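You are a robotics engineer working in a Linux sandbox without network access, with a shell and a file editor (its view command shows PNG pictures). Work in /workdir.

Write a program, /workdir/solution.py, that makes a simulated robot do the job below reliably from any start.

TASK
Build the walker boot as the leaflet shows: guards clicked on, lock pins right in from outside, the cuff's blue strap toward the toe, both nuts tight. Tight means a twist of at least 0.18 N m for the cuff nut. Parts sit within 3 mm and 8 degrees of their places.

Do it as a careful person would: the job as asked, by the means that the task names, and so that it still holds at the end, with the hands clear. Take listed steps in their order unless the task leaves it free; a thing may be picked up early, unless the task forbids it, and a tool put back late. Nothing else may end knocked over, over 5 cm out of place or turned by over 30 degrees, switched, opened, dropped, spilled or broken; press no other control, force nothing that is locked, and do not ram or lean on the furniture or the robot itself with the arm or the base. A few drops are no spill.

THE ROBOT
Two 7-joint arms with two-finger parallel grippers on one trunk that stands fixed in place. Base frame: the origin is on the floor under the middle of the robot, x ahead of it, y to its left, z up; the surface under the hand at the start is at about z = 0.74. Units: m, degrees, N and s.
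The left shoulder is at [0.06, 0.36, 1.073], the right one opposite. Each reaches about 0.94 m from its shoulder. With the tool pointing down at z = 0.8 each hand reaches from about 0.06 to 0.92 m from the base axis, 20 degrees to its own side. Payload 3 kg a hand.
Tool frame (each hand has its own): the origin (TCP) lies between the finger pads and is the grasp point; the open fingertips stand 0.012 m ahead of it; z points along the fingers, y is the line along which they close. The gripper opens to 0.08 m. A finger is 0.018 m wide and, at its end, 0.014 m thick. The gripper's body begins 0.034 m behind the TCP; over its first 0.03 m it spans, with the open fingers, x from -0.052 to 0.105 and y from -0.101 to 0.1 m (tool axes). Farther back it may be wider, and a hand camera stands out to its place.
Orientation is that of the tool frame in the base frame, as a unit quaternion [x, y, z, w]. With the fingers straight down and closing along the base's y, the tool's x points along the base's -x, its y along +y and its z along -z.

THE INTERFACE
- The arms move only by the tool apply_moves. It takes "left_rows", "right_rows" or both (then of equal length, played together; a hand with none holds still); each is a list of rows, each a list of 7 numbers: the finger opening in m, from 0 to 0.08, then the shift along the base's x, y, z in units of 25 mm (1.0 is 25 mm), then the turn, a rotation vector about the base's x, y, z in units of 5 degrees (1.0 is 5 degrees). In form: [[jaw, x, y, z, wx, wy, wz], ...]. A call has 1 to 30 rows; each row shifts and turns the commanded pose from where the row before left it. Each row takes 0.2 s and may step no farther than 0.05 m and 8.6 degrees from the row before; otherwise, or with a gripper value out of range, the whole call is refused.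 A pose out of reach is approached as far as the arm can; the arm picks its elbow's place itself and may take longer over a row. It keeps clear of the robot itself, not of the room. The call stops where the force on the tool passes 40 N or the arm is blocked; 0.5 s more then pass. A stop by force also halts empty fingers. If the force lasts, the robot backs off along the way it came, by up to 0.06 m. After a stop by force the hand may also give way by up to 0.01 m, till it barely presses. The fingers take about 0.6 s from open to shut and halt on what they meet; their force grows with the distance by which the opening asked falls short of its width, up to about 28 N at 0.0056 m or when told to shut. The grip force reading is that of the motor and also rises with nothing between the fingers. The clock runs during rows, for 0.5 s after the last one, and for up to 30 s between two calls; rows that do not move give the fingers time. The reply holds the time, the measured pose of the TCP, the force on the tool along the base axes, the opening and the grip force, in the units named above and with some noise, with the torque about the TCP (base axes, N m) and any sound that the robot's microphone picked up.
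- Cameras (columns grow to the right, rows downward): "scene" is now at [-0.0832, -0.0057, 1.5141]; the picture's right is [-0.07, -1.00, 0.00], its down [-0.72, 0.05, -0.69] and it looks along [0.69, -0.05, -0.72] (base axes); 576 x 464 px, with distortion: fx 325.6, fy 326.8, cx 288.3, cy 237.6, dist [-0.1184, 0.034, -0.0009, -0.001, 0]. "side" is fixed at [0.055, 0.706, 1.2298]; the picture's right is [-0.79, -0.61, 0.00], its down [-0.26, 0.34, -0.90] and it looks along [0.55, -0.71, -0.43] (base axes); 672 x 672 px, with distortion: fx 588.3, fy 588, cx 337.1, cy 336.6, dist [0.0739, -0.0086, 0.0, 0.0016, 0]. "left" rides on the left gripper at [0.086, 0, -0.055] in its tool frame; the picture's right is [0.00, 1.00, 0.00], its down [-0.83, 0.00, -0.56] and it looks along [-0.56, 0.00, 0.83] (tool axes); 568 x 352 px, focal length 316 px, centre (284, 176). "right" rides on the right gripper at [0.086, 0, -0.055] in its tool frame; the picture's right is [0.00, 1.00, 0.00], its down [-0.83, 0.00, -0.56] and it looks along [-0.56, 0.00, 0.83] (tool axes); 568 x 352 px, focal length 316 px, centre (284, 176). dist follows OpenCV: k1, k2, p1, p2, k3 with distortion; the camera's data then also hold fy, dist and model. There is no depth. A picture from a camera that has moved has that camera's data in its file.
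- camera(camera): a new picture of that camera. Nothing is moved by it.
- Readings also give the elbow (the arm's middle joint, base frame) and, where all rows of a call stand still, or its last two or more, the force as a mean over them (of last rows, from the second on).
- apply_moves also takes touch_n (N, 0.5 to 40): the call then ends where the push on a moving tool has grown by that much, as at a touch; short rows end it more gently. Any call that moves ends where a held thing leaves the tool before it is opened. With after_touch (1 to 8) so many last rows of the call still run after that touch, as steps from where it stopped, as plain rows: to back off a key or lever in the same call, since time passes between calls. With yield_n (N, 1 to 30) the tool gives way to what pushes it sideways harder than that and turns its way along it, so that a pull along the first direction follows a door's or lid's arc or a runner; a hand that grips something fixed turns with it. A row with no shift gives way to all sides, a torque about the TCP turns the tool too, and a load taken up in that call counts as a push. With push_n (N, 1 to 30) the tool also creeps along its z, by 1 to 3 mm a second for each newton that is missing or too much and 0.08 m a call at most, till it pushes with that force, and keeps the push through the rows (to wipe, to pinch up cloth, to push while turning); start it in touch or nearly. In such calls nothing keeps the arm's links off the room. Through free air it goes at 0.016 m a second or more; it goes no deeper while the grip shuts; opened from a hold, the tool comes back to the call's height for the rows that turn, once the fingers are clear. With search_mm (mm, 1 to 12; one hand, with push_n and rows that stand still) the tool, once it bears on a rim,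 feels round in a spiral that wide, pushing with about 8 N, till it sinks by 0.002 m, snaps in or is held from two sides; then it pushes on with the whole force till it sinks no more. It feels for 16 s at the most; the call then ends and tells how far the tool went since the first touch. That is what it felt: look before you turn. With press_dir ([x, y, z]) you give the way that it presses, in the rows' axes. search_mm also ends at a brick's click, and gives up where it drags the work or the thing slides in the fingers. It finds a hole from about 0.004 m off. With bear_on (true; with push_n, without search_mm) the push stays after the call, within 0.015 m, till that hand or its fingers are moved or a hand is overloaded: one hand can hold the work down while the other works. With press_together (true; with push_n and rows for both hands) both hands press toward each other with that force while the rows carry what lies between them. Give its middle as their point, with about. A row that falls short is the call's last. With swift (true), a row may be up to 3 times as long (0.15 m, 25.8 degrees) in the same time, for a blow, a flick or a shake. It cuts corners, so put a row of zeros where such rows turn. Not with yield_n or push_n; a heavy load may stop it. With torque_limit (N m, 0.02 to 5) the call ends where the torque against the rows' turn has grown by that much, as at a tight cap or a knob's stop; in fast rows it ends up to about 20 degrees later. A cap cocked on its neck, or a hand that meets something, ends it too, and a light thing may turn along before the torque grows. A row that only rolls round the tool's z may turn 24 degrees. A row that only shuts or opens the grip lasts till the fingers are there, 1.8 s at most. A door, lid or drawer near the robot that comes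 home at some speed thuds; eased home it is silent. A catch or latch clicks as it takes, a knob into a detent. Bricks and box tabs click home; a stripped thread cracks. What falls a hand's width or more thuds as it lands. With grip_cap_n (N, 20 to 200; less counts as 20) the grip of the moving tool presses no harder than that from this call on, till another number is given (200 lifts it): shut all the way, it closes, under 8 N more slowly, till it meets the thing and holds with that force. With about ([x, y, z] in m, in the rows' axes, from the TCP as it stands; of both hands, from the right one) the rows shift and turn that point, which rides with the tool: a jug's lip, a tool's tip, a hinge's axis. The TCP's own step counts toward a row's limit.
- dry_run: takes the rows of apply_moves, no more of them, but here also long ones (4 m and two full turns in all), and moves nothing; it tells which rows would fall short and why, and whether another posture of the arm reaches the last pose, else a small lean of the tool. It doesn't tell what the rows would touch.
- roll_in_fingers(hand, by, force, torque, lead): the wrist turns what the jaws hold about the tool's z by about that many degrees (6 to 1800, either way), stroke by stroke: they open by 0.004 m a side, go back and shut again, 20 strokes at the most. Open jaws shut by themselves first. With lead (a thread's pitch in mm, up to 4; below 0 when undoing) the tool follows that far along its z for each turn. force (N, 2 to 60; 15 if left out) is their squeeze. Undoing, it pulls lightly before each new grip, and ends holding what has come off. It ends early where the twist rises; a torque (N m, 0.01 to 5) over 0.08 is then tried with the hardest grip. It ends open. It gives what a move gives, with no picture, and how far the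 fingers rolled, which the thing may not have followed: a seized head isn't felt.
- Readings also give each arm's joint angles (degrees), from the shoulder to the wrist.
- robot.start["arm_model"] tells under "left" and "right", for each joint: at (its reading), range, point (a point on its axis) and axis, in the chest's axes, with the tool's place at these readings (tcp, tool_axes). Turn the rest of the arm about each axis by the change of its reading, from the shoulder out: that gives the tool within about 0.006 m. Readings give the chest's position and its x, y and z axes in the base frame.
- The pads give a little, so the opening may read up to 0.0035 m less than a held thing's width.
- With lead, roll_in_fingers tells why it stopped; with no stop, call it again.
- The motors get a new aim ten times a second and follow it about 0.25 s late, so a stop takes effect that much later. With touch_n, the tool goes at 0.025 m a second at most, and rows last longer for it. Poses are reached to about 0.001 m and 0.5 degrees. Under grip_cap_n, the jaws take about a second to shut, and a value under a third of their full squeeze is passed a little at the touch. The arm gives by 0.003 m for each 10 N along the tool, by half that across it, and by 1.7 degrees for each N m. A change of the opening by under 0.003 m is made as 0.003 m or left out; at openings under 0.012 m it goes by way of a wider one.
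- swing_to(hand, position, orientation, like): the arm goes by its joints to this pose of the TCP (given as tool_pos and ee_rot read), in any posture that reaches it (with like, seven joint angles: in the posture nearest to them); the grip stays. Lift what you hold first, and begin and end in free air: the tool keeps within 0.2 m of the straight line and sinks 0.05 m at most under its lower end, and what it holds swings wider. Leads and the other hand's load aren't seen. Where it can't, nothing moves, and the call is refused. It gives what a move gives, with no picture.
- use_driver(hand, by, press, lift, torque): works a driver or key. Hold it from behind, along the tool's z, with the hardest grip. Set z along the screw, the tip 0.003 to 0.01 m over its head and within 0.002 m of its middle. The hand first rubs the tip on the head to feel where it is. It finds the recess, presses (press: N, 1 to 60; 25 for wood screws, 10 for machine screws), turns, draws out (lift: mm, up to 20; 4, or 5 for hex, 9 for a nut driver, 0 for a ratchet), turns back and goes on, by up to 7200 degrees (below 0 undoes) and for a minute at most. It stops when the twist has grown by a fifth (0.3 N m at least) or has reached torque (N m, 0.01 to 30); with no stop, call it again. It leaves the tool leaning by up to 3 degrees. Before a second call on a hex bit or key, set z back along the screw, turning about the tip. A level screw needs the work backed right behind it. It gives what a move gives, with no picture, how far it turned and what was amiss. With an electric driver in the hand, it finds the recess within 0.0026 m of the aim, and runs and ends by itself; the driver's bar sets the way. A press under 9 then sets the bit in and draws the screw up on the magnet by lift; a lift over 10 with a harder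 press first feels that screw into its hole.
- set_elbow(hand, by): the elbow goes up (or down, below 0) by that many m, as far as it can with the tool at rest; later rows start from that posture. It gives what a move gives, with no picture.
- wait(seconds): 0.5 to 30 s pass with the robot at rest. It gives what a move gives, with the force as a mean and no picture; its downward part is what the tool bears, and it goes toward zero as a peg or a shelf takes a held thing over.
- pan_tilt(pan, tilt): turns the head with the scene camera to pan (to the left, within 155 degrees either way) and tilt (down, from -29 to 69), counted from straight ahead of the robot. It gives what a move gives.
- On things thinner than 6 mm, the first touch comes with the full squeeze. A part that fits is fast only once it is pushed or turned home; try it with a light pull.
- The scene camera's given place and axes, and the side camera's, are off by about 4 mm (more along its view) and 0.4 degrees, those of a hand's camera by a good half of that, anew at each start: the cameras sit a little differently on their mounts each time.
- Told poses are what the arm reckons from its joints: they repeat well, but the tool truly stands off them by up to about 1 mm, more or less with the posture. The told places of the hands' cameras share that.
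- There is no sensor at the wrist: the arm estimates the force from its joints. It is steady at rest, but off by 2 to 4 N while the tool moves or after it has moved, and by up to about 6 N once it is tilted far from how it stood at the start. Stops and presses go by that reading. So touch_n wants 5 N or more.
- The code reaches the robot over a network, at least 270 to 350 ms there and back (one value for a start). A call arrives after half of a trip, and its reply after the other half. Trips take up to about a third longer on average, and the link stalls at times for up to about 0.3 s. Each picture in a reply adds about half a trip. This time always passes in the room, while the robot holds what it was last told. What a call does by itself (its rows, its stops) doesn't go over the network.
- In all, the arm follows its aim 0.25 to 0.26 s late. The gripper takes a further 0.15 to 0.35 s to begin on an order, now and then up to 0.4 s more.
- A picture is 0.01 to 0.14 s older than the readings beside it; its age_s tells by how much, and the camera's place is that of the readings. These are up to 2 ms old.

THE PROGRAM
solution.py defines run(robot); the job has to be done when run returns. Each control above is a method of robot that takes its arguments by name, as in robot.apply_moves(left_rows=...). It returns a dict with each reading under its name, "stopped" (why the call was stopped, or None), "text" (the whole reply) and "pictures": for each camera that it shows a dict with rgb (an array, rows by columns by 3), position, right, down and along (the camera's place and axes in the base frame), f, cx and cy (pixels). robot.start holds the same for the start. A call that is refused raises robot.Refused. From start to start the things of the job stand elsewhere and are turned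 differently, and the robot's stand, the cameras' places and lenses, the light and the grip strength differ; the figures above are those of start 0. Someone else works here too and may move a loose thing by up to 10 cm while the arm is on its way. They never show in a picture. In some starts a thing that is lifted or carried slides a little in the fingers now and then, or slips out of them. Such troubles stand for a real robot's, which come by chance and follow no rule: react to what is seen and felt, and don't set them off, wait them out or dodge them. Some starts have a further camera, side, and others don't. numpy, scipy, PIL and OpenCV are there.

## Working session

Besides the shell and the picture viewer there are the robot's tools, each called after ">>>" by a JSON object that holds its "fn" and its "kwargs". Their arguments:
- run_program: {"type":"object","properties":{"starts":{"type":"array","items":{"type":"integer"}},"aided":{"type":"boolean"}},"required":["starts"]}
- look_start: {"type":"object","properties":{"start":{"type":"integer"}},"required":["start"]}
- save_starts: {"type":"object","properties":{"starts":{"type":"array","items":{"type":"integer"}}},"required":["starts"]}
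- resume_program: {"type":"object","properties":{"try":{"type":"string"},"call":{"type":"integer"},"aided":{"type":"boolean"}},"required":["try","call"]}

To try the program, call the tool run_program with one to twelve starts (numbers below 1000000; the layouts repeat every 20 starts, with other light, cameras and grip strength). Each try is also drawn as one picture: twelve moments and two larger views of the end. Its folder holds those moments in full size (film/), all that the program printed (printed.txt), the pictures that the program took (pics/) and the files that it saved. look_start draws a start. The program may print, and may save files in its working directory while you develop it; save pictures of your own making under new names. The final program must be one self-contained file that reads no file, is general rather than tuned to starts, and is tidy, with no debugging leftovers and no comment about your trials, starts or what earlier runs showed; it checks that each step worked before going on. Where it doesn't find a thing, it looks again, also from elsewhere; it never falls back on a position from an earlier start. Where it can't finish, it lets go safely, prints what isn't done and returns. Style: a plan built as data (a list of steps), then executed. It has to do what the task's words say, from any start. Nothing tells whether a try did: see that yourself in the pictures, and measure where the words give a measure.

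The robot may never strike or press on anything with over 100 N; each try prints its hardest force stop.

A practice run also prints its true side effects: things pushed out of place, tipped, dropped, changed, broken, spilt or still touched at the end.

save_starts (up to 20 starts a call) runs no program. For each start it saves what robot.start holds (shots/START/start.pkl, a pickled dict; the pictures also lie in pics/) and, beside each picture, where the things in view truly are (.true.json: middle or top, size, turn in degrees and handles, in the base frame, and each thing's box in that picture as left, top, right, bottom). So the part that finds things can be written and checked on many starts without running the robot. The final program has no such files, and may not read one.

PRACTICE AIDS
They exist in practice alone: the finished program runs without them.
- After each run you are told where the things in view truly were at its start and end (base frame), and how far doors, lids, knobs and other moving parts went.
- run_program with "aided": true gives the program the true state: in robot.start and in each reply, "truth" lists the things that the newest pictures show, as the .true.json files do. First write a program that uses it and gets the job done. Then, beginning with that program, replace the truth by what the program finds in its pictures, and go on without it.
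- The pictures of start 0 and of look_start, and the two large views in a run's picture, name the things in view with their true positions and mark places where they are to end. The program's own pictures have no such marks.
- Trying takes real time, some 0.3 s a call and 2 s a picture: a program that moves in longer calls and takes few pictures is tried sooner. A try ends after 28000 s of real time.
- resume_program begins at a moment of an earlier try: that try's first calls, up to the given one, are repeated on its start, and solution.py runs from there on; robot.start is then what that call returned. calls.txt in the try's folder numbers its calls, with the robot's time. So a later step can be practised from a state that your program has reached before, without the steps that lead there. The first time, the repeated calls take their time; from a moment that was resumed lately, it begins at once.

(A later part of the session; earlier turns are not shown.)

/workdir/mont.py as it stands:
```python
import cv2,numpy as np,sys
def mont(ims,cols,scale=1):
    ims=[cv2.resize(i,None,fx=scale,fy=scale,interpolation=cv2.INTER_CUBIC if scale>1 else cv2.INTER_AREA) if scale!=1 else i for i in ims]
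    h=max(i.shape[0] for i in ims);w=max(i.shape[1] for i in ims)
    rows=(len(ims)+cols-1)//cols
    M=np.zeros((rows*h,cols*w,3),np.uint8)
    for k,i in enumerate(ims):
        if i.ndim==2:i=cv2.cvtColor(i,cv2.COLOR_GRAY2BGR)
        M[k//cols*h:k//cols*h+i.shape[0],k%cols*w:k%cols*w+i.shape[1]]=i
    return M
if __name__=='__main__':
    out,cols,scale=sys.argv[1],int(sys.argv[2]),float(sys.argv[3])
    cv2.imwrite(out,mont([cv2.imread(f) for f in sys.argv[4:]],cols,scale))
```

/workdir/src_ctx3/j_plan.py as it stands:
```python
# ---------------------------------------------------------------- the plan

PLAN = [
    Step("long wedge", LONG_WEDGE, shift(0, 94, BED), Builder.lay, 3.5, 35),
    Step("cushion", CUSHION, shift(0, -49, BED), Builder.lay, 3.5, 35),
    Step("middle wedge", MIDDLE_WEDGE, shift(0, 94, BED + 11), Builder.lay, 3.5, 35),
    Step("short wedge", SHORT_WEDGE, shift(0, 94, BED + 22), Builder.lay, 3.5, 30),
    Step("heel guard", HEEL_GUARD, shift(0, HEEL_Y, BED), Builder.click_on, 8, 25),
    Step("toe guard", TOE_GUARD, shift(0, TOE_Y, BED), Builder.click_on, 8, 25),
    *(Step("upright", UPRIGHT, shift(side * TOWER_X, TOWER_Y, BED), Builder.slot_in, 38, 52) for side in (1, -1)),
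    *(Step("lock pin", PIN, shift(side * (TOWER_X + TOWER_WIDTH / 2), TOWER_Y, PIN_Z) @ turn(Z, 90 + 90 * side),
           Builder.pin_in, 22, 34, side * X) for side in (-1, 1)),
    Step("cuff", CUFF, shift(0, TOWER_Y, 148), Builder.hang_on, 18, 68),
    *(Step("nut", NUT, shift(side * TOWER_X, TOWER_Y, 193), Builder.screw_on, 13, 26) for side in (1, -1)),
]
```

```bash
cd /workdir && cat src/i_build.py src/j_plan.py
```

```text
# ---------------------------------------------------------------- picking and placing

TRIES = 8  # for each step
EASY, AWKWARD = 4.5, 9.0  # limits on the cost of a way to take and place a part
PITCH, TWIST, FIRM_TWIST = 1.0, 0.23, 0.28  # of the nuts, in mm and N m


@dataclass(eq=False)
class Step:
    """One part to put on the boot. `way` leads out of its seat; it begins to engage at `rim` and waits at `hover`."""
    name: str
    kind: Kind
    seat: np.ndarray
    insert: object
    rim: float
    hover: float
    secure: object = None
    play: float = 0.0  # how far short of its seat the part may stand till it is secured
    way: np.ndarray = field(default_factory=lambda: Z)


@dataclass(eq=False)
class Choice:
    """Who takes which part how, and as which of its twins it is to arrive."""
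    cost: float
    hand: Hand
    part: Part
    grip: Grip
    twin: np.ndarray
    pick_joints: np.ndarray
    place_joints: np.ndarray


class Builder(Bench):

    def do(self, step):
        """Carries out a step and checks it; after any trouble it takes up the step from how things then stand."""
        for _ in range(TRIES):
            try:
                self.find_lost()
                part = next((p for p in self.parts if p.step is step), None) or self.place(step)
                if step.secure:
                    step.secure(self, part)
                    self.check(part, 0.0)
                return
            except (Trouble, self.robot.Refused) as trouble:
                print(f"{step.name}: {trouble}"[:120])
                log('!! TROUBLE', trouble)  #DBG
                with suppress(Trouble):
                    self.recover()
        raise Hopeless(f"the {step.name} would not go on")

    def find_lost(self):
        for part in self.parts:
            if part.lost:
                self.find(part)

    def recover(self):
        """Takes the hands out of the work, and puts back what they hold."""
        for hand in self.hands:
            if hand.load:
                if hand.way_out is not None:
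                    hand.move(shift(*hand.way_out) @ hand.aim, 4)
                    hand.way_out = None
                self.put_down(hand, hand.load.pose)
            elif hand.jaw < 80:
                hand.set_jaw(hand.width + 6)
                hand.move(backed(hand.aim, 40), 8)
                hand.set_jaw(80)
        for hand in self.hands:
            self.park(hand)

    def place(self, step):
        """Fetches a part, puts it into its seat and lets go."""
        choice = self.fetch(step)
        hand, part, seat = choice.hand, choice.part, step.seat @ choice.twin
        self.present(hand, step, seat, choice.place_joints)
        hand.way_out = self.sole.pose[:3, :3] @ step.way * step.hover
        step.insert(self, hand, step, seat)
        hand.load, hand.way_out, part.step, part.seat = None, None, step, seat
        self.let_go(hand, hand.grip.ease)
        self.check(part, step.play)
        return part

    def fetch(self, step):
        parts = [p for p in self.parts if p.kind is step.kind and p.step is None]
        goal, entry = self.sole.pose @ step.seat, self.sole.pose[:3, :3] @ step.way * step.hover
        for _ in range(4):
            for limit in (EASY, AWKWARD):
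                choice = self.choose(parts, goal, entry, limit)
                if choice:
                    self.pick(choice)
                    return choice
                if self.relay(parts, goal, entry, limit):
                    break
            else:
                if not self.make_room(parts[0]):
                    break
        raise Hopeless(f"no hand can take the {step.kind.name} as it lies")

    def relay(self, parts, goal, entry, limit):
        """Moves one of the parts to a free place from where a hand can bring it to the goal; tells if it could."""
        kind = parts[0].kind
        places = self.free_places(kind, goal[:3, 3], heading(goal[:3, 0]))
        return self.set_aside(parts, (p for p in places if self.choose([Part(kind, p)], goal, entry, limit - 0.5)), limit)

    def make_room(self, part):
        """Moves a neighbour of the part away from it; tells if it could."""
        def distance(T):
            return gap(T, part.pose)[0]
        for other in sorted(self.parts, key=lambda p: distance(p.pose)):
            if other.kind.grips and other.step is None and other is not part and distance(other.pose) < 170:
                places = self.free_places(other.kind, other.pose[:3, 3], heading(other.pose[:3, 0]))
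                if self.set_aside([other], (place for place in places if distance(place) > 180), AWKWARD):
                    return True
        return False

    def set_aside(self, parts, places, limit):
        for place in islice(places, 8):
            choice = self.choose(parts, place, 30 * Z, limit, [pose()])
            if choice:
                log('  relay to', fmt(place))  #DBG
                self.pick(choice)
                self.put_down(choice.hand, place)
                return True
        return False

    def free_places(self, kind, near, yaw):
        """Poses in which a part could lie on a board or beside the boot with room around it, the nearest first."""
        room = kind.shape.radius + 15
        span = np.linspace(-1, 1, 4) * max(0.0, 134 - room)
        on_boards = [apply(board.pose, (x, y, BOARD)) for board in self.boards for x in span for y in span]
        beside = [apply(self.sole.pose, (side * (80 + room), y, 0)) for side in SIDES for y in (-40, 20, 80)]
        things = np.vstack([apply(T, shape.cloud) for shape, T in self.solids() + self.solids_of(self.rests)])
        points = [p for points, cloud in ((on_boards, things), (beside, self.cloud())) for p in points
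                  if np.linalg.norm(cloud[:, :2] - p[:2], axis=1).min() > room]
        rest = shift(*-apply(kind.rest, kind.shape.middle)[:2]) @ kind.rest
        places = [(np.linalg.norm(p - near) + abs(a), shift(*p) @ turn(Z, yaw + a) @ rest)
                  for p in points for a in (0, -60, 60, -120, 120)]
        return [place for _, place in sorted(places, key=lambda p: p[0])[:40]]

    def choose(self, parts, goal, entry, limit, twins=None):
        """The easiest free way to bring one of the parts to the goal, which it enters from `entry`."""
        kind = parts[0].kind
        ways = [(g, grip, twin) for g, grip in enumerate(kind.grips) for twin in twins or kind.twins]
        choices = []
        for hand in self.hands:
            places = [goal @ twin @ grip.pose for _, grip, twin in ways]
            ends, place_strains = hand.arm.solve_pairs(places, [raised(shift(*entry) @ tool, 30) for tool in places])
            for part in parts:
                picks = [part.pose @ grip.pose for grip in kind.grips]
                joints, pick_strains = hand.arm.solve_pairs(picks, [backed(tool, 100) for tool in picks])
                crossing = max(0.0, -hand.side * part.pose[1, 3] - 100) / 60
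                for (g, grip, twin), end, strain in zip(ways, ends, place_strains):
                    cost = grip.cost + pick_strains[g] + strain + crossing
                    choices.append(Choice(cost, hand, part, grip, twin, joints[g], end))
        best, penalties = None, {}
        clouds = {part: self.cloud(part) for part in parts}
        for c in sorted(choices, key=lambda c: c.cost):
            if c.cost > limit:
                break
            cloud, grip = clouds[c.part], c.grip
            if (c.part, grip) not in penalties:
                pick = c.part.pose @ grip.pose
                own = hand_gaps(pick, 0, apply(c.part.pose, kind.shape.cloud))[1]
                penalties[c.part, grip] = crowding([backed(pick, d) for d in (0, 15, 40, 100)] + [raised(pick, 40)],
                                                   grip.width + grip.spare, cloud) + (np.inf if own < 2 else 0)
            c.cost += penalties[c.part, grip]
            if np.isfinite(c.cost):
                c.cost += self.crowding_at(goal @ c.twin @ grip.pose, entry, grip, cloud)
                c.cost += max(0.0, ARM_GAP - apart(c.hand.arm.body(c.pick_joints), c.hand.other.parked_body)) / 5
            if c.cost < limit:
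                best, limit = c, c.cost
        if best: log(f"  choose {kind.name}: {best.hand.name} grip {kind.grips.index(best.grip)} twin {untwist(best.twin)[3:]} cost {best.cost:.2f} q {best.pick_joints.round()} {best.place_joints.round()}")  #DBG
        return best

    @staticmethod
    def crowding_at(tool, entry, grip, cloud):
        """The penalty for bringing a part in from `entry`, and for taking the hand away."""
        last = shift(*unit(entry) * grip.short) @ tool
        way = [last, *line(last, shift(*entry) @ tool, 12, 90)]
        way += [raised(way[-1], h) for h in (30, 60, 100)] + [backed(last, d) for d in (20, 45)]
        return crowding(way, grip.width + 2, cloud)

    def pick(self, choice):
        hand, part, grip = choice.hand, choice.part, choice.grip
        hand.jaw = 80.0
        self.travel(hand, backed(part.pose @ grip.pose, 100) @ shift(y=25), choice.pick_joints)
        views = [hand.look()]
        self.confirm(part, views)
        hand.go(backed(part.pose @ grip.pose, 40))
        hand.set_jaw(grip.width + grip.spare)
        views.append(hand.look())
        self.confirm(part, views)
        show('pick', views[-1:], [(part.kind.shape, part.pose)])  #DBG
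        target = part.pose @ grip.pose
        hand.go(backed(target, 20))
        hand.move(target, 4, touch_n=12)
        if gap(hand.pose, target)[0] < 3:
            hand.set_jaw(0)
        if not grip.width - part.kind.give < hand.width < grip.width + 3:
            part.lost = True
            raise Trouble(f"the {part.kind.name} was not gripped")
        hand.load, hand.hold, hand.grip = part, inv(grip.pose), grip
        hand.go(raised(hand.aim, 30), 8)

    def put_down(self, hand, place):
        part, tool = hand.load, place @ inv(hand.hold)
        self.travel(hand, raised(tool, 30))
        hand.move(tool, 4, touch_n=12)
        hand.load, part.pose = None, place
        self.let_go(hand, hand.grip.spare)

    def let_go(self, hand, spare):
        hand.set_jaw(max(hand.width, hand.grip.width) + spare)
        hand.go(backed(hand.aim, 15), 5)
        hand.go(backed(hand.aim, 30))
        hand.jaw = 80.0
        hand.go(backed(hand.aim, 40))

    def tool_for(self, hand, seat, out=(0, 0, 0)):
        """The tool pose that has the held part in its seat, or that far out of it."""
        return self.sole.pose @ shift(*out) @ seat @ inv(hand.hold)

    def short_of(self, hand, seat):
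        """How the held part stands from its seat, in the sole's frame."""
        log('   short', (inv(self.sole.pose) @ hand.pose @ hand.hold - seat)[:3, 3])  #DBG
        return (inv(self.sole.pose) @ hand.pose @ hand.hold - seat)[:3, 3]

    def present(self, hand, step, seat, joints):
        """Holds the part before its seat, and measures both till they line up."""
        out = step.way * step.hover
        hover = self.tool_for(hand, seat, out)
        self.travel(hand, hover, joints)
        self.watch(hand.other, step.kind.shape, self.pose_of(hand.load), [hover, self.tool_for(hand, seat)],
                   [(hover @ hand.told_mount)[:3, 3]])
        for _ in range(4):
            self.measure(hand)
            tool, hover = self.tool_for(hand, seat), self.tool_for(hand, seat, out)
            if (np.isinf(self.crowding_at(tool, self.sole.pose[:3, :3] @ out, hand.grip, self.cloud(hand.load)))
                    or np.isinf(hand.arm.solve([tool, hover], hand.joints)[1]).any()):
                raise Trouble(f"the {step.kind.name} has to be gripped anew")
            if max(gap(hand.aim, hover)) < 2.5:
                return
            hand.go(hover, 5)

    def feel_in(self, hand, step, seat, preload):
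        """Brings the held part to bear on the rim of its seat, and circles till it sinks in."""
        across = frame((0, 0, 0), Y, step.way)[:3, :2]
        inside = step.way * (step.rim - preload)
        hand.go(self.tool_for(hand, seat, step.way * (step.rim + 4)), 8)
        hand.move(self.tool_for(hand, seat, inside), 1.2, touch_n=20)
        for radius in (0.6, 1.1, 1.6, 2.1, 2.6, None):
            if self.short_of(hand, seat) @ step.way < step.rim - preload + 1.5:
                return
            if radius:
                log('  spiral', radius)  #DBG
                offsets = circle(0, 0, radius, int(6 + 6 * radius)) @ across.T
                hand.follow([self.tool_for(hand, seat, inside + offset) for offset in (*offsets, offsets[0])])
        raise Trouble(f"the {step.kind.name} does not enter its seat")

    def check(self, part, play):
        """Makes sure that a part sits in its seat, or at most `play` short of it."""
        step = part.step
        for look in (lambda: self.both_views(self.left), lambda: self.views_of(part)):
            off = self.inspect(part, look())
            if off is not None:
                out = off[:3] @ step.way
                aside, tilt = np.linalg.norm(off[:3] - out * step.way), np.linalg.norm(off[3:] - part.kind.axis * off[3:])
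                if out < play + 1.6 and aside < 2.2 + play / 4 and tilt < 4 + play / 2:
                    part.out = out
                    return
        if not (step.secure and off is not None and out < step.play + 1.6 and aside < 2.2 + step.play / 4):
            part.step, part.seat, part.lost = None, None, off is None
        raise Trouble(f"the {part.kind.name} does not sit right")

    # ---- the ways of putting a part in

    def lay(self, hand, step, seat):
        if hand.grip.short:
            hand.go(self.tool_for(hand, seat, 15 * Z), 8)
            hand.go(self.tool_for(hand, seat, hand.grip.short * Z), 2)
        else:
            self.feel_in(hand, step, seat, 3.5)

    def set_on_pegs(self, hand, step, seat):
        self.feel_in(hand, step, seat, 3.5)

    def slide_down(self, hand, step, seat):
        self.feel_in(hand, step, seat, 3.5)
        hand.move(self.tool_for(hand, seat, 4 * Z), 3, touch_n=20)
        hand.move(self.tool_for(hand, seat, -4 * Z), 1.2, touch_n=12)
        if self.short_of(hand, seat)[2] > 4:
            raise Trouble(f"the {step.kind.name} sticks on its way down")

    def start_pin(self, hand, step, seat):
        for _ in range(2):
            hand.go(self.tool_for(hand, seat, step.way * (step.rim + 3)), 4)
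            hand.move(self.tool_for(hand, seat, step.way * hand.grip.short), 1.2, touch_n=12)
            self.measure(hand)
            if self.short_of(hand, seat) @ step.way < hand.grip.short + 3:
                return
        raise Trouble("the lock pin does not enter its hole")

    def start_nut(self, hand, step, seat):
        self.feel_in(hand, step, seat, 3.5)
        hand.move(self.tool_for(hand, seat, Z), 1.2, touch_n=7)

    # ---- the ways of securing a part

    def nearest(self, tools):
        """The hand that gets to one of the tool poses most easily, that pose, and the arm's posture there."""
        ways = [(strain, hand, tool, q) for hand in self.hands for tool, q, strain in zip(tools, *hand.arm.solve(tools))]
        return min(ways, key=lambda way: way[0] + gap(way[1].pose, way[2])[0] / 200)[1:]

    def click_guard(self, part):
        """Presses a guard down with a fingertip over each of its pegs."""
        x, y = PEGS[int(part.seat[1, 3] < 0)]
        top = BED + part.kind.shape.points[:, 2].max()
        hand, tool, joints = self.nearest([self.sole.pose @ frame((0, y, top + TIP), side * X, -Z) for side in SIDES])
        hand.jaw = 2 * x - FINGER
        self.travel(hand, raised(tool, 20), joints)
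        for force in (28, 37):
            hand.go(raised(tool, 9), 6)
            hand.move(raised(tool, -force * 0.7), 1.2, touch_n=force)
            if hand.reply.get("heard"):
                break
            log('  no click')  #DBG
        hand.go(raised(tool, 20), 6)
        hand.jaw = 80.0
        hand.go(backed(hand.aim, 40))

    def poise(self, hand, reach):
        """Sets the shut fingertips on the pins' axis, that far out from the tower on the hand's side."""
        side, tools = -hand.side, []
        spot = np.array([side * (TOWER_X + TOWER_WIDTH / 2 + reach), TOWER_Y, PIN_Z])
        for roll, tilt, sign in product((0, -15, 15, -30, 30), (25, 32, 39, 46, 53), SIDES):
            tool = frame((0, 0, 0), sign * Y, turn(Y, side * tilt)[:3, :3] @ -Z)
            edge = shift(np.sign(tool[0, 0]) * side * PAD, 0, -TIP)
            tools.append(self.sole.pose @ shift(*spot) @ turn(X, roll) @ tool @ edge)
        inward = self.sole.pose[:3, 0] * hand.side
        postures, strains = hand.arm.solve(tools)
        cloud = self.cloud(*(p for p in self.parts if p.kind is PIN and p.step))
        home = reach - (PIN_HEAD if reach > PIN_HEAD - 2 else 0)
        way = [shift(*inward * home), pose(), *(shift(*(Z * height - inward * 20)) for height in (0, 30, 60, 100, 150))]
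        costs = [strain + crowding([move @ tool for move in way], 0, cloud) if strain < AWKWARD else np.inf
                 for tool, strain in zip(tools, strains)]
        best = int(np.argmin(costs))
        log('  poise', hand.name, best, np.round(costs[best], 2), np.isfinite(costs).sum())  #DBG
        if np.isinf(costs[best]):
            raise Hopeless(f"the {hand.name} hand can't get at the side of the boot")
        hand.jaw = 0.0
        self.travel(hand, shift(*inward * -20) @ tools[best], postures[best], right_of_way=False)
        hand.go(tools[best], 4)
        return inward

    def press_pin(self, part):
        """Squeezes a pin home between the fingertips of both hands."""
        pusher = self.left if part.step.way[0] < 0 else self.right
        pinned = sum(p.kind is PIN and p.step is not None for p in self.parts) == 2
        self.park(pusher.other)
        inward = {pusher: self.poise(pusher, PIN_HEAD + part.out + 3),
                  pusher.other: self.poise(pusher.other, PIN_HEAD * pinned + 1)}
        show('poise', self.both_views(pusher), [])  #DBG

        def close_in(distance, rows, **options):
            paths = {hand: [shift(*inward[hand] * distance * (k + 1) / rows) @ hand.aim for k in range(rows)]
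                     for hand in self.hands}
            pusher.call("apply_moves", {hand: path[-1] for hand, path in paths.items()},
                        **self.left.rows(paths[self.left]), **self.right.rows(paths[self.right]), **options)

        pusher.move(shift(*inward[pusher] * (part.out + 3)) @ pusher.aim, 1.2, touch_n=12)
        close_in(30, 25, touch_n=32)
        log('  span', [apply(inv(self.sole.pose), h.pose[:3, 3]) for h in self.hands])  #DBG
        show('pressed', self.both_views(pusher), [])  #DBG
        close_in(-20, 6)
        for hand in self.hands:
            hand.go(backed(hand.aim, 60))
            hand.set_jaw(80)

    def tighten(self, part):
        """Runs a nut down its stud and turns it till it holds the twist."""
        seat = self.sole.pose @ part.seat
        hand, tool, joints = self.nearest([seat @ grip.pose for grip in NUT.grips])
        self.park(hand.other)
        hand.jaw = 40.0
        self.travel(hand, raised(tool, part.out + 20), joints)
        hand.go(raised(tool, max(0.0, part.out) + 1), 5)

        def holds(by, torque):
            height = max(hand.aim[2, 3], tool[2, 3] + 1)
            hand.go(pose(hand.aim[:3, :3], (*tool[:2, 3], height)))
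            stop = hand.call("roll_in_fingers", {hand: None}, hand=hand.name, by=by, lead=PITCH, torque=torque)
            hand.jaw = hand.width
            return "twist" in (stop or "")

        tight = any(holds(1080, TWIST) for _ in range(5)) and any(holds(360, torque) for torque in (FIRM_TWIST, TWIST))
        hand.go(raised(hand.aim, 25), 5)
        hand.jaw = 80.0
        hand.go(raised(hand.aim, 45))
        if not tight:
            raise Trouble("the nut does not get tight")


# ---------------------------------------------------------------- the plan

def pin_seat(side):
    return shift(side * (TOWER_X + TOWER_WIDTH / 2), TOWER_Y, PIN_Z) @ turn(Z, 90 + 90 * side)


PLAN = [
    Step("long wedge", LONG_WEDGE, shift(0, 94, BED), Builder.lay, 3.5, 35),
    Step("cushion", CUSHION, shift(0, -49, BED), Builder.lay, 3.5, 35),
    Step("middle wedge", MIDDLE_WEDGE, shift(0, 94, BED + 11), Builder.lay, 3.5, 35),
    Step("short wedge", SHORT_WEDGE, shift(0, 94, BED + 22), Builder.lay, 3.5, 30),
    Step("heel guard", HEEL_GUARD, shift(0, HEEL_Y, BED), Builder.set_on_pegs, 8, 25, Builder.click_guard, 3.5),
    Step("toe guard", TOE_GUARD, shift(0, TOE_Y, BED), Builder.set_on_pegs, 8, 25, Builder.click_guard, 3.5),
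    Step("right upright", UPRIGHT, shift(TOWER_X, TOWER_Y, BED), Builder.slide_down, 38, 52),
    Step("left upright", UPRIGHT, shift(-TOWER_X, TOWER_Y, BED), Builder.slide_down, 38, 52),
    Step("left lock pin", PIN, pin_seat(-1), Builder.start_pin, 23, 34, Builder.press_pin, 12, -X),
    Step("right lock pin", PIN, pin_seat(1), Builder.start_pin, 23, 34, Builder.press_pin, 12, X),
    Step("cuff", CUFF, shift(0, TOWER_Y, 148), Builder.slide_down, 18, 68),
    Step("right nut", NUT, shift(TOWER_X, TOWER_Y, 193), Builder.start_nut, 13, 26, Builder.tighten, 7),
    Step("left nut", NUT, shift(-TOWER_X, TOWER_Y, 193), Builder.start_nut, 13, 26, Builder.tighten, 7),
]
```

```bash
cd /workdir && cat dev_head.py dry.py m6.py lo.sh tro.py
```

```text
import pickle as _pk, time as _tm, re as _re, os as _os
np.set_printoptions(precision=2, suppress=True, linewidth=200)
_LOG = None
_T0 = _tm.time()
_SHOTS = []
def log(*a):
    global _LOG
    if _LOG is None: _LOG = open('o.txt', 'w')
    print(*a, file=_LOG, flush=True)
def sounds(reply):
    t = reply.get('text', '')
    return ' | '.join(l.strip() for l in t.split('\n') if _re.search('sound|click|thud|crack|heard|micro|slid|left the', l, _re.I))
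def logcall(hand, control, aims, arguments, reply, stop):
    o = {k: v for k, v in arguments.items() if 'rows' not in k and k not in ('position', 'orientation', 'like', 'hand')}
    n = [len(v) for k, v in arguments.items() if 'rows' in k]
    st = _re.sub(r'stopped in row (\d+).*as was asked.*', r'TOUCH \1', stop or '').split('; the commanded')[0]
    extra = {k: v for k, v in reply.items() if not _re.match('left_|right_|chest|text|stopped|time_s|pictures|head pan|truth|.* joints allow', k)}
    for h in aims:
        quiet = '.' if not (st or extra or sounds(reply)) else ' '
        log(f"  {quiet}{reply['time_s']:.0f} {h.name} {control[:5]} {n} {o or ''} {h.pose[:3, 3].round(1)} off {(h.pose - h.aim)[:3, 3].round(1)} F {reply.get(h.name + '_force')} w {h.width:.1f} {st} {extra or sounds(reply)}")
def show(tag, views, items, cameras=None):
    """saves pictures with the shapes' edges on them"""
    _os.makedirs('dbg', exist_ok=True)
    for v in views:
        cam = v.pose @ cameras[v].motion() if cameras and v in cameras else v.pose
        im = cv2.resize((255 * (v.rgb[..., ::-1] / 255.) ** 0.8).astype(np.uint8), None, fx=2, fy=2, interpolation=cv2.INTER_CUBIC)
        for k, (shape, T) in enumerate(items):
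            i = shape.seen_from(apply(inv(T), cam[:3, 3]))
            w = apply(T, shape.points[i]); w = w[v.shows(w, cam, [x for j, x in enumerate(items) if j != k])]
            for u in v.pixels(apply(inv(cam), w)):
                cv2.circle(im, tuple(np.round(((u + .5) * 2 - .5) * 8).astype(int)), 6, [(0, 255, 0), (255, 0, 255), (0, 200, 255), (255, 255, 0)][k % 4], -1, cv2.LINE_AA, 3)
        if v.size[0] == 568: im = cv2.rotate(im, cv2.ROTATE_180)
        n = len(_SHOTS); _SHOTS.append(tag)
        cv2.putText(im, f'{n} {tag}', (5, im.shape[0] - 8), 0, 0.8, (0, 0, 255), 2)
        cv2.imwrite(f'dbg/{n:03d}.jpg', im); log(f'   [dbg {n} {tag}]')
def dump(name, x):
    _pk.dump(x, open(name + '.pkl', 'wb'))
def fmt(T):
    return f'({T[0,3]:.1f},{T[1,3]:.1f},{T[2,3]:.1f}) yaw {heading(T[:3,0]):.1f} tilt {angle_between(T[:3,2], Z):.1f}'


class Spy:
    """counts calls and their real time"""
    def __init__(s, robot): s._r = robot; s.start = robot.start; s.n = 0; s.t = 0; s.Refused = robot.Refused; s.truth = None; s.time = 0
    def __getattr__(s, name):
        f = getattr(s._r, name)
        def g(**k):
            t = _tm.time()
            try: r = f(**k)
            finally: s.t += _tm.time() - t; s.n += 1
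            if r.get('truth'): s.truth = r['truth']
            s.time = r.get('time_s', s.time)
            return r
        return g
def _kinds(): return {v.name: v for v in globals().values() if isinstance(v, Kind)}
class _P(_pk.Pickler):
    def persistent_id(s, o):
        if isinstance(o, Kind): return o.name
        if isinstance(o, Spy): return '@robot'
        if isinstance(o, Step): return ('@step', PLAN.index(o))
        if isinstance(o, Grip): return next((('@grip', k.name, k.grips.index(o)) for k in _kinds().values() if o in k.grips), '@none')
def _save(b, path, extra):
    st = dict(b.__dict__); st['hands'] = [h.__dict__ | {'arm': h.arm.__dict__, 'reply': None, 'other': None} for h in b.hands]; st.pop('left'); st.pop('right')
    st['_extra'] = extra
    f = open(path, 'wb'); p = _P(f)
    def view(v):
        hands = [(round(2 * (sh.prisms[0].outline[0, 0] + 1)), len(sh.prisms) > 2, T) for sh, T in v.hands]
        return dict, ((('@view', 1), *{k: x for k, x in v.__dict__.items() if k not in ('image', '_likeness', 'hands')}.items(), ('hands', hands)),)
    p.dispatch_table = {Part: lambda o: (dict, ((('@part', id(o)), *o.__dict__.items()),)), View: view}
    p.dump((st, getattr(b.robot, 'n', 0))); f.close()
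def checkpoint(b, name):
    log(f'## checkpoint {name} call {b.robot.n} sim {b.robot.time:.0f} real {_tm.time() - _T0:.0f} in calls {b.robot.t:.0f}')
    _save(b, f'state_{name}.pkl', None)
def record(b, tag, *extra):
    if isinstance(b.robot, Spy):
        _os.makedirs('rec', exist_ok=True); _save(b, f'rec/{len(_SHOTS):03d}_{tag}.pkl', list(extra))
def restore(robot, path):
    class U(_pk.Unpickler):
        def persistent_load(s, n): return robot if n == '@robot' else None if n == '@none' else PLAN[n[1]] if n[0] == '@step' else _kinds()[n[1]].grips[min(n[2], len(_kinds()[n[1]].grips) - 1)] if isinstance(n, tuple) else _kinds()[n]
    st, robot.n = U(open(path, 'rb')).load(); seen = {}
    def fix(o):
        if isinstance(o, dict) and '@part' in o:
            if o['@part'] not in seen: seen[o['@part']] = Part(**{k: fix(v) for k, v in o.items() if k != '@part'})
            return seen[o['@part']]
        if isinstance(o, dict) and '@view' in o:
            v = View.__new__(View); v.__dict__ = dict(o); v._likeness = {}; v.hands = [(hand_shape(w, whole), T) for w, whole, T in o['hands']]
            v.image = cv2.GaussianBlur(np.sqrt(v.rgb.astype(np.float32) * 128), (0, 0), 0.55)
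            return v
        if isinstance(o, dict): return {k: fix(v) for k, v in o.items()}
        if isinstance(o, list): return [fix(v) for v in o]
        return o
    st = fix(st); b = Builder.__new__(Builder); b.__dict__ = {}; hands = []
    for d in st.pop('hands'):
        h = Hand.__new__(Hand); h.__dict__ = d; a = Arm.__new__(Arm); a.__dict__ = d['arm']; h.arm = a; hands.append(h)
    for h in hands:
        h.parked = shift(400, h.side * 520, TABLE + 370) @ DOWN; h.parked_body = h.arm.body(h.arm.solve([h.parked])[0][0])
    b.__dict__ = st; b.left, b.right = b.hands = tuple(hands); b.left.other, b.right.other = b.right, b.left
    return b

"""dry.py [layouts]: the plan with a perfect robot and no pictures"""
import sys,glob,re,time
exec(open('/workdir/core.py').read())
OUT=[]
def log(*a):
    t=' '.join(map(str,a))
    if VERBOSE or re.search('!!|relay|poise|WARN|choose',t): OUT.append(t.strip())
print_=print
def print(*a): pass
show=record=lambda *a,**k:None
VERBOSE='-v' in sys.argv
class R:
    class Refused(Exception): pass
class V:
    def __init__(s,h): s.pose=h.pose@h.told_mount
B=None; STAT={}
def call(self,control,aims,**k):
    self.reply={'heard':'snap','stopped':None}
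    if control=='roll_in_fingers': return 'twist'
    for h,aim in aims.items():
        if control=='swing_to': h.joints=np.array(k['like']); continue
        if control!='apply_moves': continue
        T=h.aim; touch='touch_n' in k; cloud=B.cloud(h.load,B.near); rows=k[h.name+'_rows']; STAT['rows']+=len(rows)
        worst=[9,9,999,99]; tree=cKDTree(cloud)
        for i,r in enumerate(rows):
            T=pose(Rotation.from_rotvec(np.array(r[4:])*5,degrees=True).as_matrix()@T[:3,:3],T[:3,3]+np.array(r[1:4])*25)
            if i%3==2 or i==len(rows)-1:
                q,s=h.arm.solve([T],h.joints,14); h.joints=q[0]
                if np.isinf(s[0]) and gap(h.arm.forward(q)[0][0],T)[0]>15: log('WARN unreachable',h.name,T[:3,3].round(),q[0].round())
                if not touch: worst=np.minimum(worst,[*hand_gaps(T,min(max(h.jaw,h.width),80),cloud),apart(h.arm.body(h.joints),h.other.arm.body(h.other.joints)),tree.query(h.arm.body(h.joints)[0][:32])[0].min()-60])
        if worst[0]<-2 or worst[1]<2 or worst[2]<62 or worst[3]<5: log('WARN gaps',h.name,np.round(worst),T[:3,3].round(),sys._getframe(3).f_code.co_name,sys._getframe(4).f_code.co_name)
        h.aim=h.pose=aim
        h.width=h.jaw if h.jaw>0 else (h.want if B.picking else h.load.kind and h.grip.width if h.load else 0)
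        if k.get('touch_n',0)>20:
            back=(aim-T)*0
            h.aim=h.pose=shift(*(-np.array(rows[0][1:4])*25*(len(rows)-(8 if len(aims)==1 else 2))))@aim
Hand.call=call; Hand.look=lambda s:V(s)
Bench.confirm=lambda *a:None; Bench.measure=lambda *a:None
def inspect(s,part,views):
    part.pose=s.pose_of(part); done=getattr(part,'seen',0); part.seen=1
    return np.r_[part.step.way*(8 if part.kind is PIN and not done else 0),0,0,0]
Bench.inspect=inspect
_pick=Builder.pick
def pick(s,c):
    s.picking=True; c.hand.want=c.grip.width; s.near=c.part; _pick(s,c); s.picking=False
Builder.pick=pick
_watch=Bench.watch
def watch(s,*a):
    r=_watch(s,*a)
    if not r: log('WARN no watch',a[0].name,a[3][0][:3,3].round(),a[0].other.joints.round())
    return r
Bench.watch=watch
def one(f):
    global B
    B=b=restore(R(),f); b.picking=False; b.near=None; t=time.time(); STAT['rows']=0; OUT.clear()
    for h in b.hands: h.reply={'text':''}
    for k,step in enumerate(PLAN):
        n=len(OUT)
        try: b.do(step)
        except Hopeless as e: log('!! HOPELESS',e)
        L=OUT[n:]; ch=[l for l in L if l.startswith('choose')]
        keep=list(dict.fromkeys(l for l in L if not l.startswith('choose') and not (l.startswith('poise') and float(l.split()[3])<2.5) or VERBOSE))
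        if ch and float(re.search(r'cost (\S+)',ch[-1])[1])>3 and not VERBOSE: keep.append(ch[-1])
        OUT[n:]=[f'   {step.name}: {l}'[:150] for l in keep[:(99 if VERBOSE else 3)]]
        if not any(p.step is step for p in b.parts):
            p=next(p for p in b.parts if p.kind is step.kind and p.step is None); p.step,p.seat=step,step.seat
            for h in b.hands: h.load=None
    return f"{f} rows {STAT['rows']} t {time.time()-t:.0f}\n"+'\n'.join(OUT)
if __name__=='__main__':
    files={int(re.search(r'start(\d+)',f)[1])%20:f for f in sorted(glob.glob('/workdir/runs/0[3-9]*/state_0.pkl'))}
    want=[int(a) for a in sys.argv[1:] if a.isdigit()] or sorted(files)
    from multiprocessing import Pool
    with Pool(2) as P:
        for r in P.imap(one,[files[w] for w in want]): print_(r.replace('/workdir/runs/','').strip(),flush=True)


def run(robot):
    robot = Spy(robot)
    b = restore(robot, STATE)
    for h in b.hands: h.read(robot.start)
    k = -1
    try:
        for k, step in list(enumerate(PLAN))[FIRST:LAST]:
            checkpoint(b, k)
            log('==', step.name)
            b.do(step)
        checkpoint(b, k + 1)
    except Exception as e:
        import traceback
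        log(traceback.format_exc()); print('END at', k, repr(e)[:100])
        checkpoint(b, 'end')
        return
    for h in b.hands: b.park(h)
STATE, FIRST, LAST = '/workdir/runs/032_start33/state_9.pkl', 9, 12
#!/bin/sh
# lo.sh RUN START [from-pattern] [lines]: the log without the plain moves
cat runs/0*$1_start$2/o.txt | sed -n "/${3:-== long}/,\$p" | grep -v "^  \.\|  travel \|\[dbg\|     trial\| search \|^   short\|joints allow\|^  confirm\|^  boot" | cut -c1-${W:-150} | head -${4:-60}
"""tro.py RUN: per start, the steps with slides and troubles"""
import sys,glob,re
for d in sorted(sum((glob.glob(f'runs/0*{r}_start*') for r in sys.argv[1:]),[])):
    out=[];step='survey';last=''
    try: L=open(d+'/o.txt').read().split('\n')
    except: continue
    for l in L:
        if l.startswith('== '): step=''.join(w[:3] if i==0 else w[0] for i,w in enumerate(l[3:].split()))
        m=re.search(r'measure held \[.*?\] \[.*?\] \[(.*?)\]',l)
        if m:
            v=[float(x) for x in m[1].split()]
            if max(map(abs,v))>2.2: out.append(f'{step}:slid({v[2]:.0f},{v[4]:.0f})')
        if l.startswith('!! '):
            t=l[3:].replace('TROUBLE ','').replace('the ','')
            t='DROP' if 'slipped' in t or 'left tool' in t else t[-26:]
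            out.append(f'{step}:{t}')
        if 'relay to' in l: out.append(f'{step}:relay')
        if l.startswith('## checkpoint'): last=l[14:].split(' real')[0]
    print(d[5:],'|',last,'|','; '.join(out))
Uprights symmetric, go in fine (right tower first). Pin: rounded tip, chamfered head; cam-in tilt25 twin -30 feasible; pushed to 17N no click, later found on table (unclicked pin falls out?). Single close view corrupts sole yaw -> only update sole from good views.
resume_program re-rolls troubles in the replay -> unreliable on troubled starts (0 has mover+slips). Pin falling out was probably that.
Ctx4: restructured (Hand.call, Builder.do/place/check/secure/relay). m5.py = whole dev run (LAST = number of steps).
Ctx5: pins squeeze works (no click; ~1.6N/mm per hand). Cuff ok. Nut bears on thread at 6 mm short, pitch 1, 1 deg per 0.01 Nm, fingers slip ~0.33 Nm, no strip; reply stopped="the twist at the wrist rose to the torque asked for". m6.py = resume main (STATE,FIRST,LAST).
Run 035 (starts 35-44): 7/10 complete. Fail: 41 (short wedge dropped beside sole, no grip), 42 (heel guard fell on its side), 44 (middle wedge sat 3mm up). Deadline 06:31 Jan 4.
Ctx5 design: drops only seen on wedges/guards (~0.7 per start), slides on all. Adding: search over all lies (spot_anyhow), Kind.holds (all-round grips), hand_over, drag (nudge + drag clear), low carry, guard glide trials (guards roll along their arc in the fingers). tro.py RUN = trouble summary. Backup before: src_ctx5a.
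```

```bash
cd /workdir && python3 tro.py 35; ls runs/035_start41 runs/035_start41/rec | head -60; ls runs/035_start42/rec runs/035_start44/rec
```

```text
035_start35 | 13 call 581 sim 1526 | heeg:l guard does not sit right; riglp:relay; rign:relay
035_start36 | 13 call 566 sim 1447 | riglp:in does not enter its hole
035_start37 | 13 call 655 sim 1668 | survey:missed lock pin; survey:missed lock pin; lonw:dge has to be gripped anew; lonw:dge has to be gripped anew; lonw:slid(-1,2); midw:relay; midw:DROP; rigu:slid(1,-7); leflp:slid(3,-3); riglp:slid(2,-3)
035_start38 | 13 call 566 sim 1435 | midw:DROP; midw:slid(6,1)
035_start39 | 13 call 607 sim 1615 | midw:slid(6,2); show:slid(4,-3); show:slid(3,6); toeg:slid(4,0); toeg:rd does not enter its seat; lefu:slid(1,-4)
035_start40 | 13 call 645 sim 1615 | show:slid(5,2); heeg: guard is not where it was; toeg:DROP; lefu:slid(0,-5); riglp:relay; riglp:slid(2,-2); cuf:slid(4,0); rign:relay
035_start41 | end call 193 sim 375 | midw:DROP; show:DROP
035_start42 | end call 234 sim 467 | lonw:relay; heeg:DROP
035_start43 | 13 call 584 sim 1546 | riglp:relay; rign:relay
035_start44 | end call 237 sim 483 | lonw:dge has to be gripped anew; lonw:DROP; midw:slid(5,-2); midw:e wedge does not sit right; midw:ddle wedge was not gripped
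runs/035_start41:
calls.txt
dbg
film
film.png
o.txt
pics
printed.txt
rec
solution.py
state_0.pkl
state_1.pkl
state_2.pkl
state_3.pkl
state_end.pkl

runs/035_start41/rec:
000_survey.pkl
004_measure.pkl
006_inspect.pkl
009_measure.pkl
011_inspect.pkl
014_find.pkl
018_measure.pkl
020_inspect.pkl
023_find.pkl
runs/035_start42/rec:
000_survey.pkl
005_measure.pkl
007_inspect.pkl
010_measure.pkl
012_inspect.pkl
015_measure.pkl
017_inspect.pkl
020_measure.pkl
022_inspect.pkl
025_find.pkl
026_find.pkl
027_find.pkl
028_find.pkl
029_find.pkl
030_find.pkl
031_find.pkl

runs/035_start44/rec:
000_survey.pkl
004_measure.pkl
007_find.pkl
011_measure.pkl
013_inspect.pkl
016_measure.pkl
018_inspect.pkl
021_measure.pkl
023_measure.pkl
025_inspect.pkl
027_inspect.pkl
030_find.pkl
031_find.pkl
032_find.pkl
033_find.pkl
034_find.pkl
035_find.pkl
036_find.pkl
```

```bash
cd /workdir && python3 mont.py v/a.png 2 0.7 runs/035_start41/dbg/023.jpg runs/035_start41/dbg/024.jpg runs/035_start42/dbg/025.jpg runs/035_start42/dbg/026.jpg runs/035_start44/dbg/027.jpg runs/035_start44/dbg/030.jpg; tail -12 runs/035_start41/o.txt | cut -c1-200
```

```text
    b.do(step)
    ~~~~^^^^^^
  File "solution.py", line 1438, in do
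    part = next((p for p in self.parts if p.step is step), None) or self.place(step)
                                                                    ~~~~~~~~~~^^^^^^
  File "solution.py", line 1472, in place
    choice = self.fetch(step)
  File "solution.py", line 1496, in fetch
    raise Hopeless(f"no hand can take the {step.kind.name} as it lies")
<run_path>.Hopeless: no hand can take the short wedge as it lies

## checkpoint end call 193 sim 375 real 586 in calls 545
```

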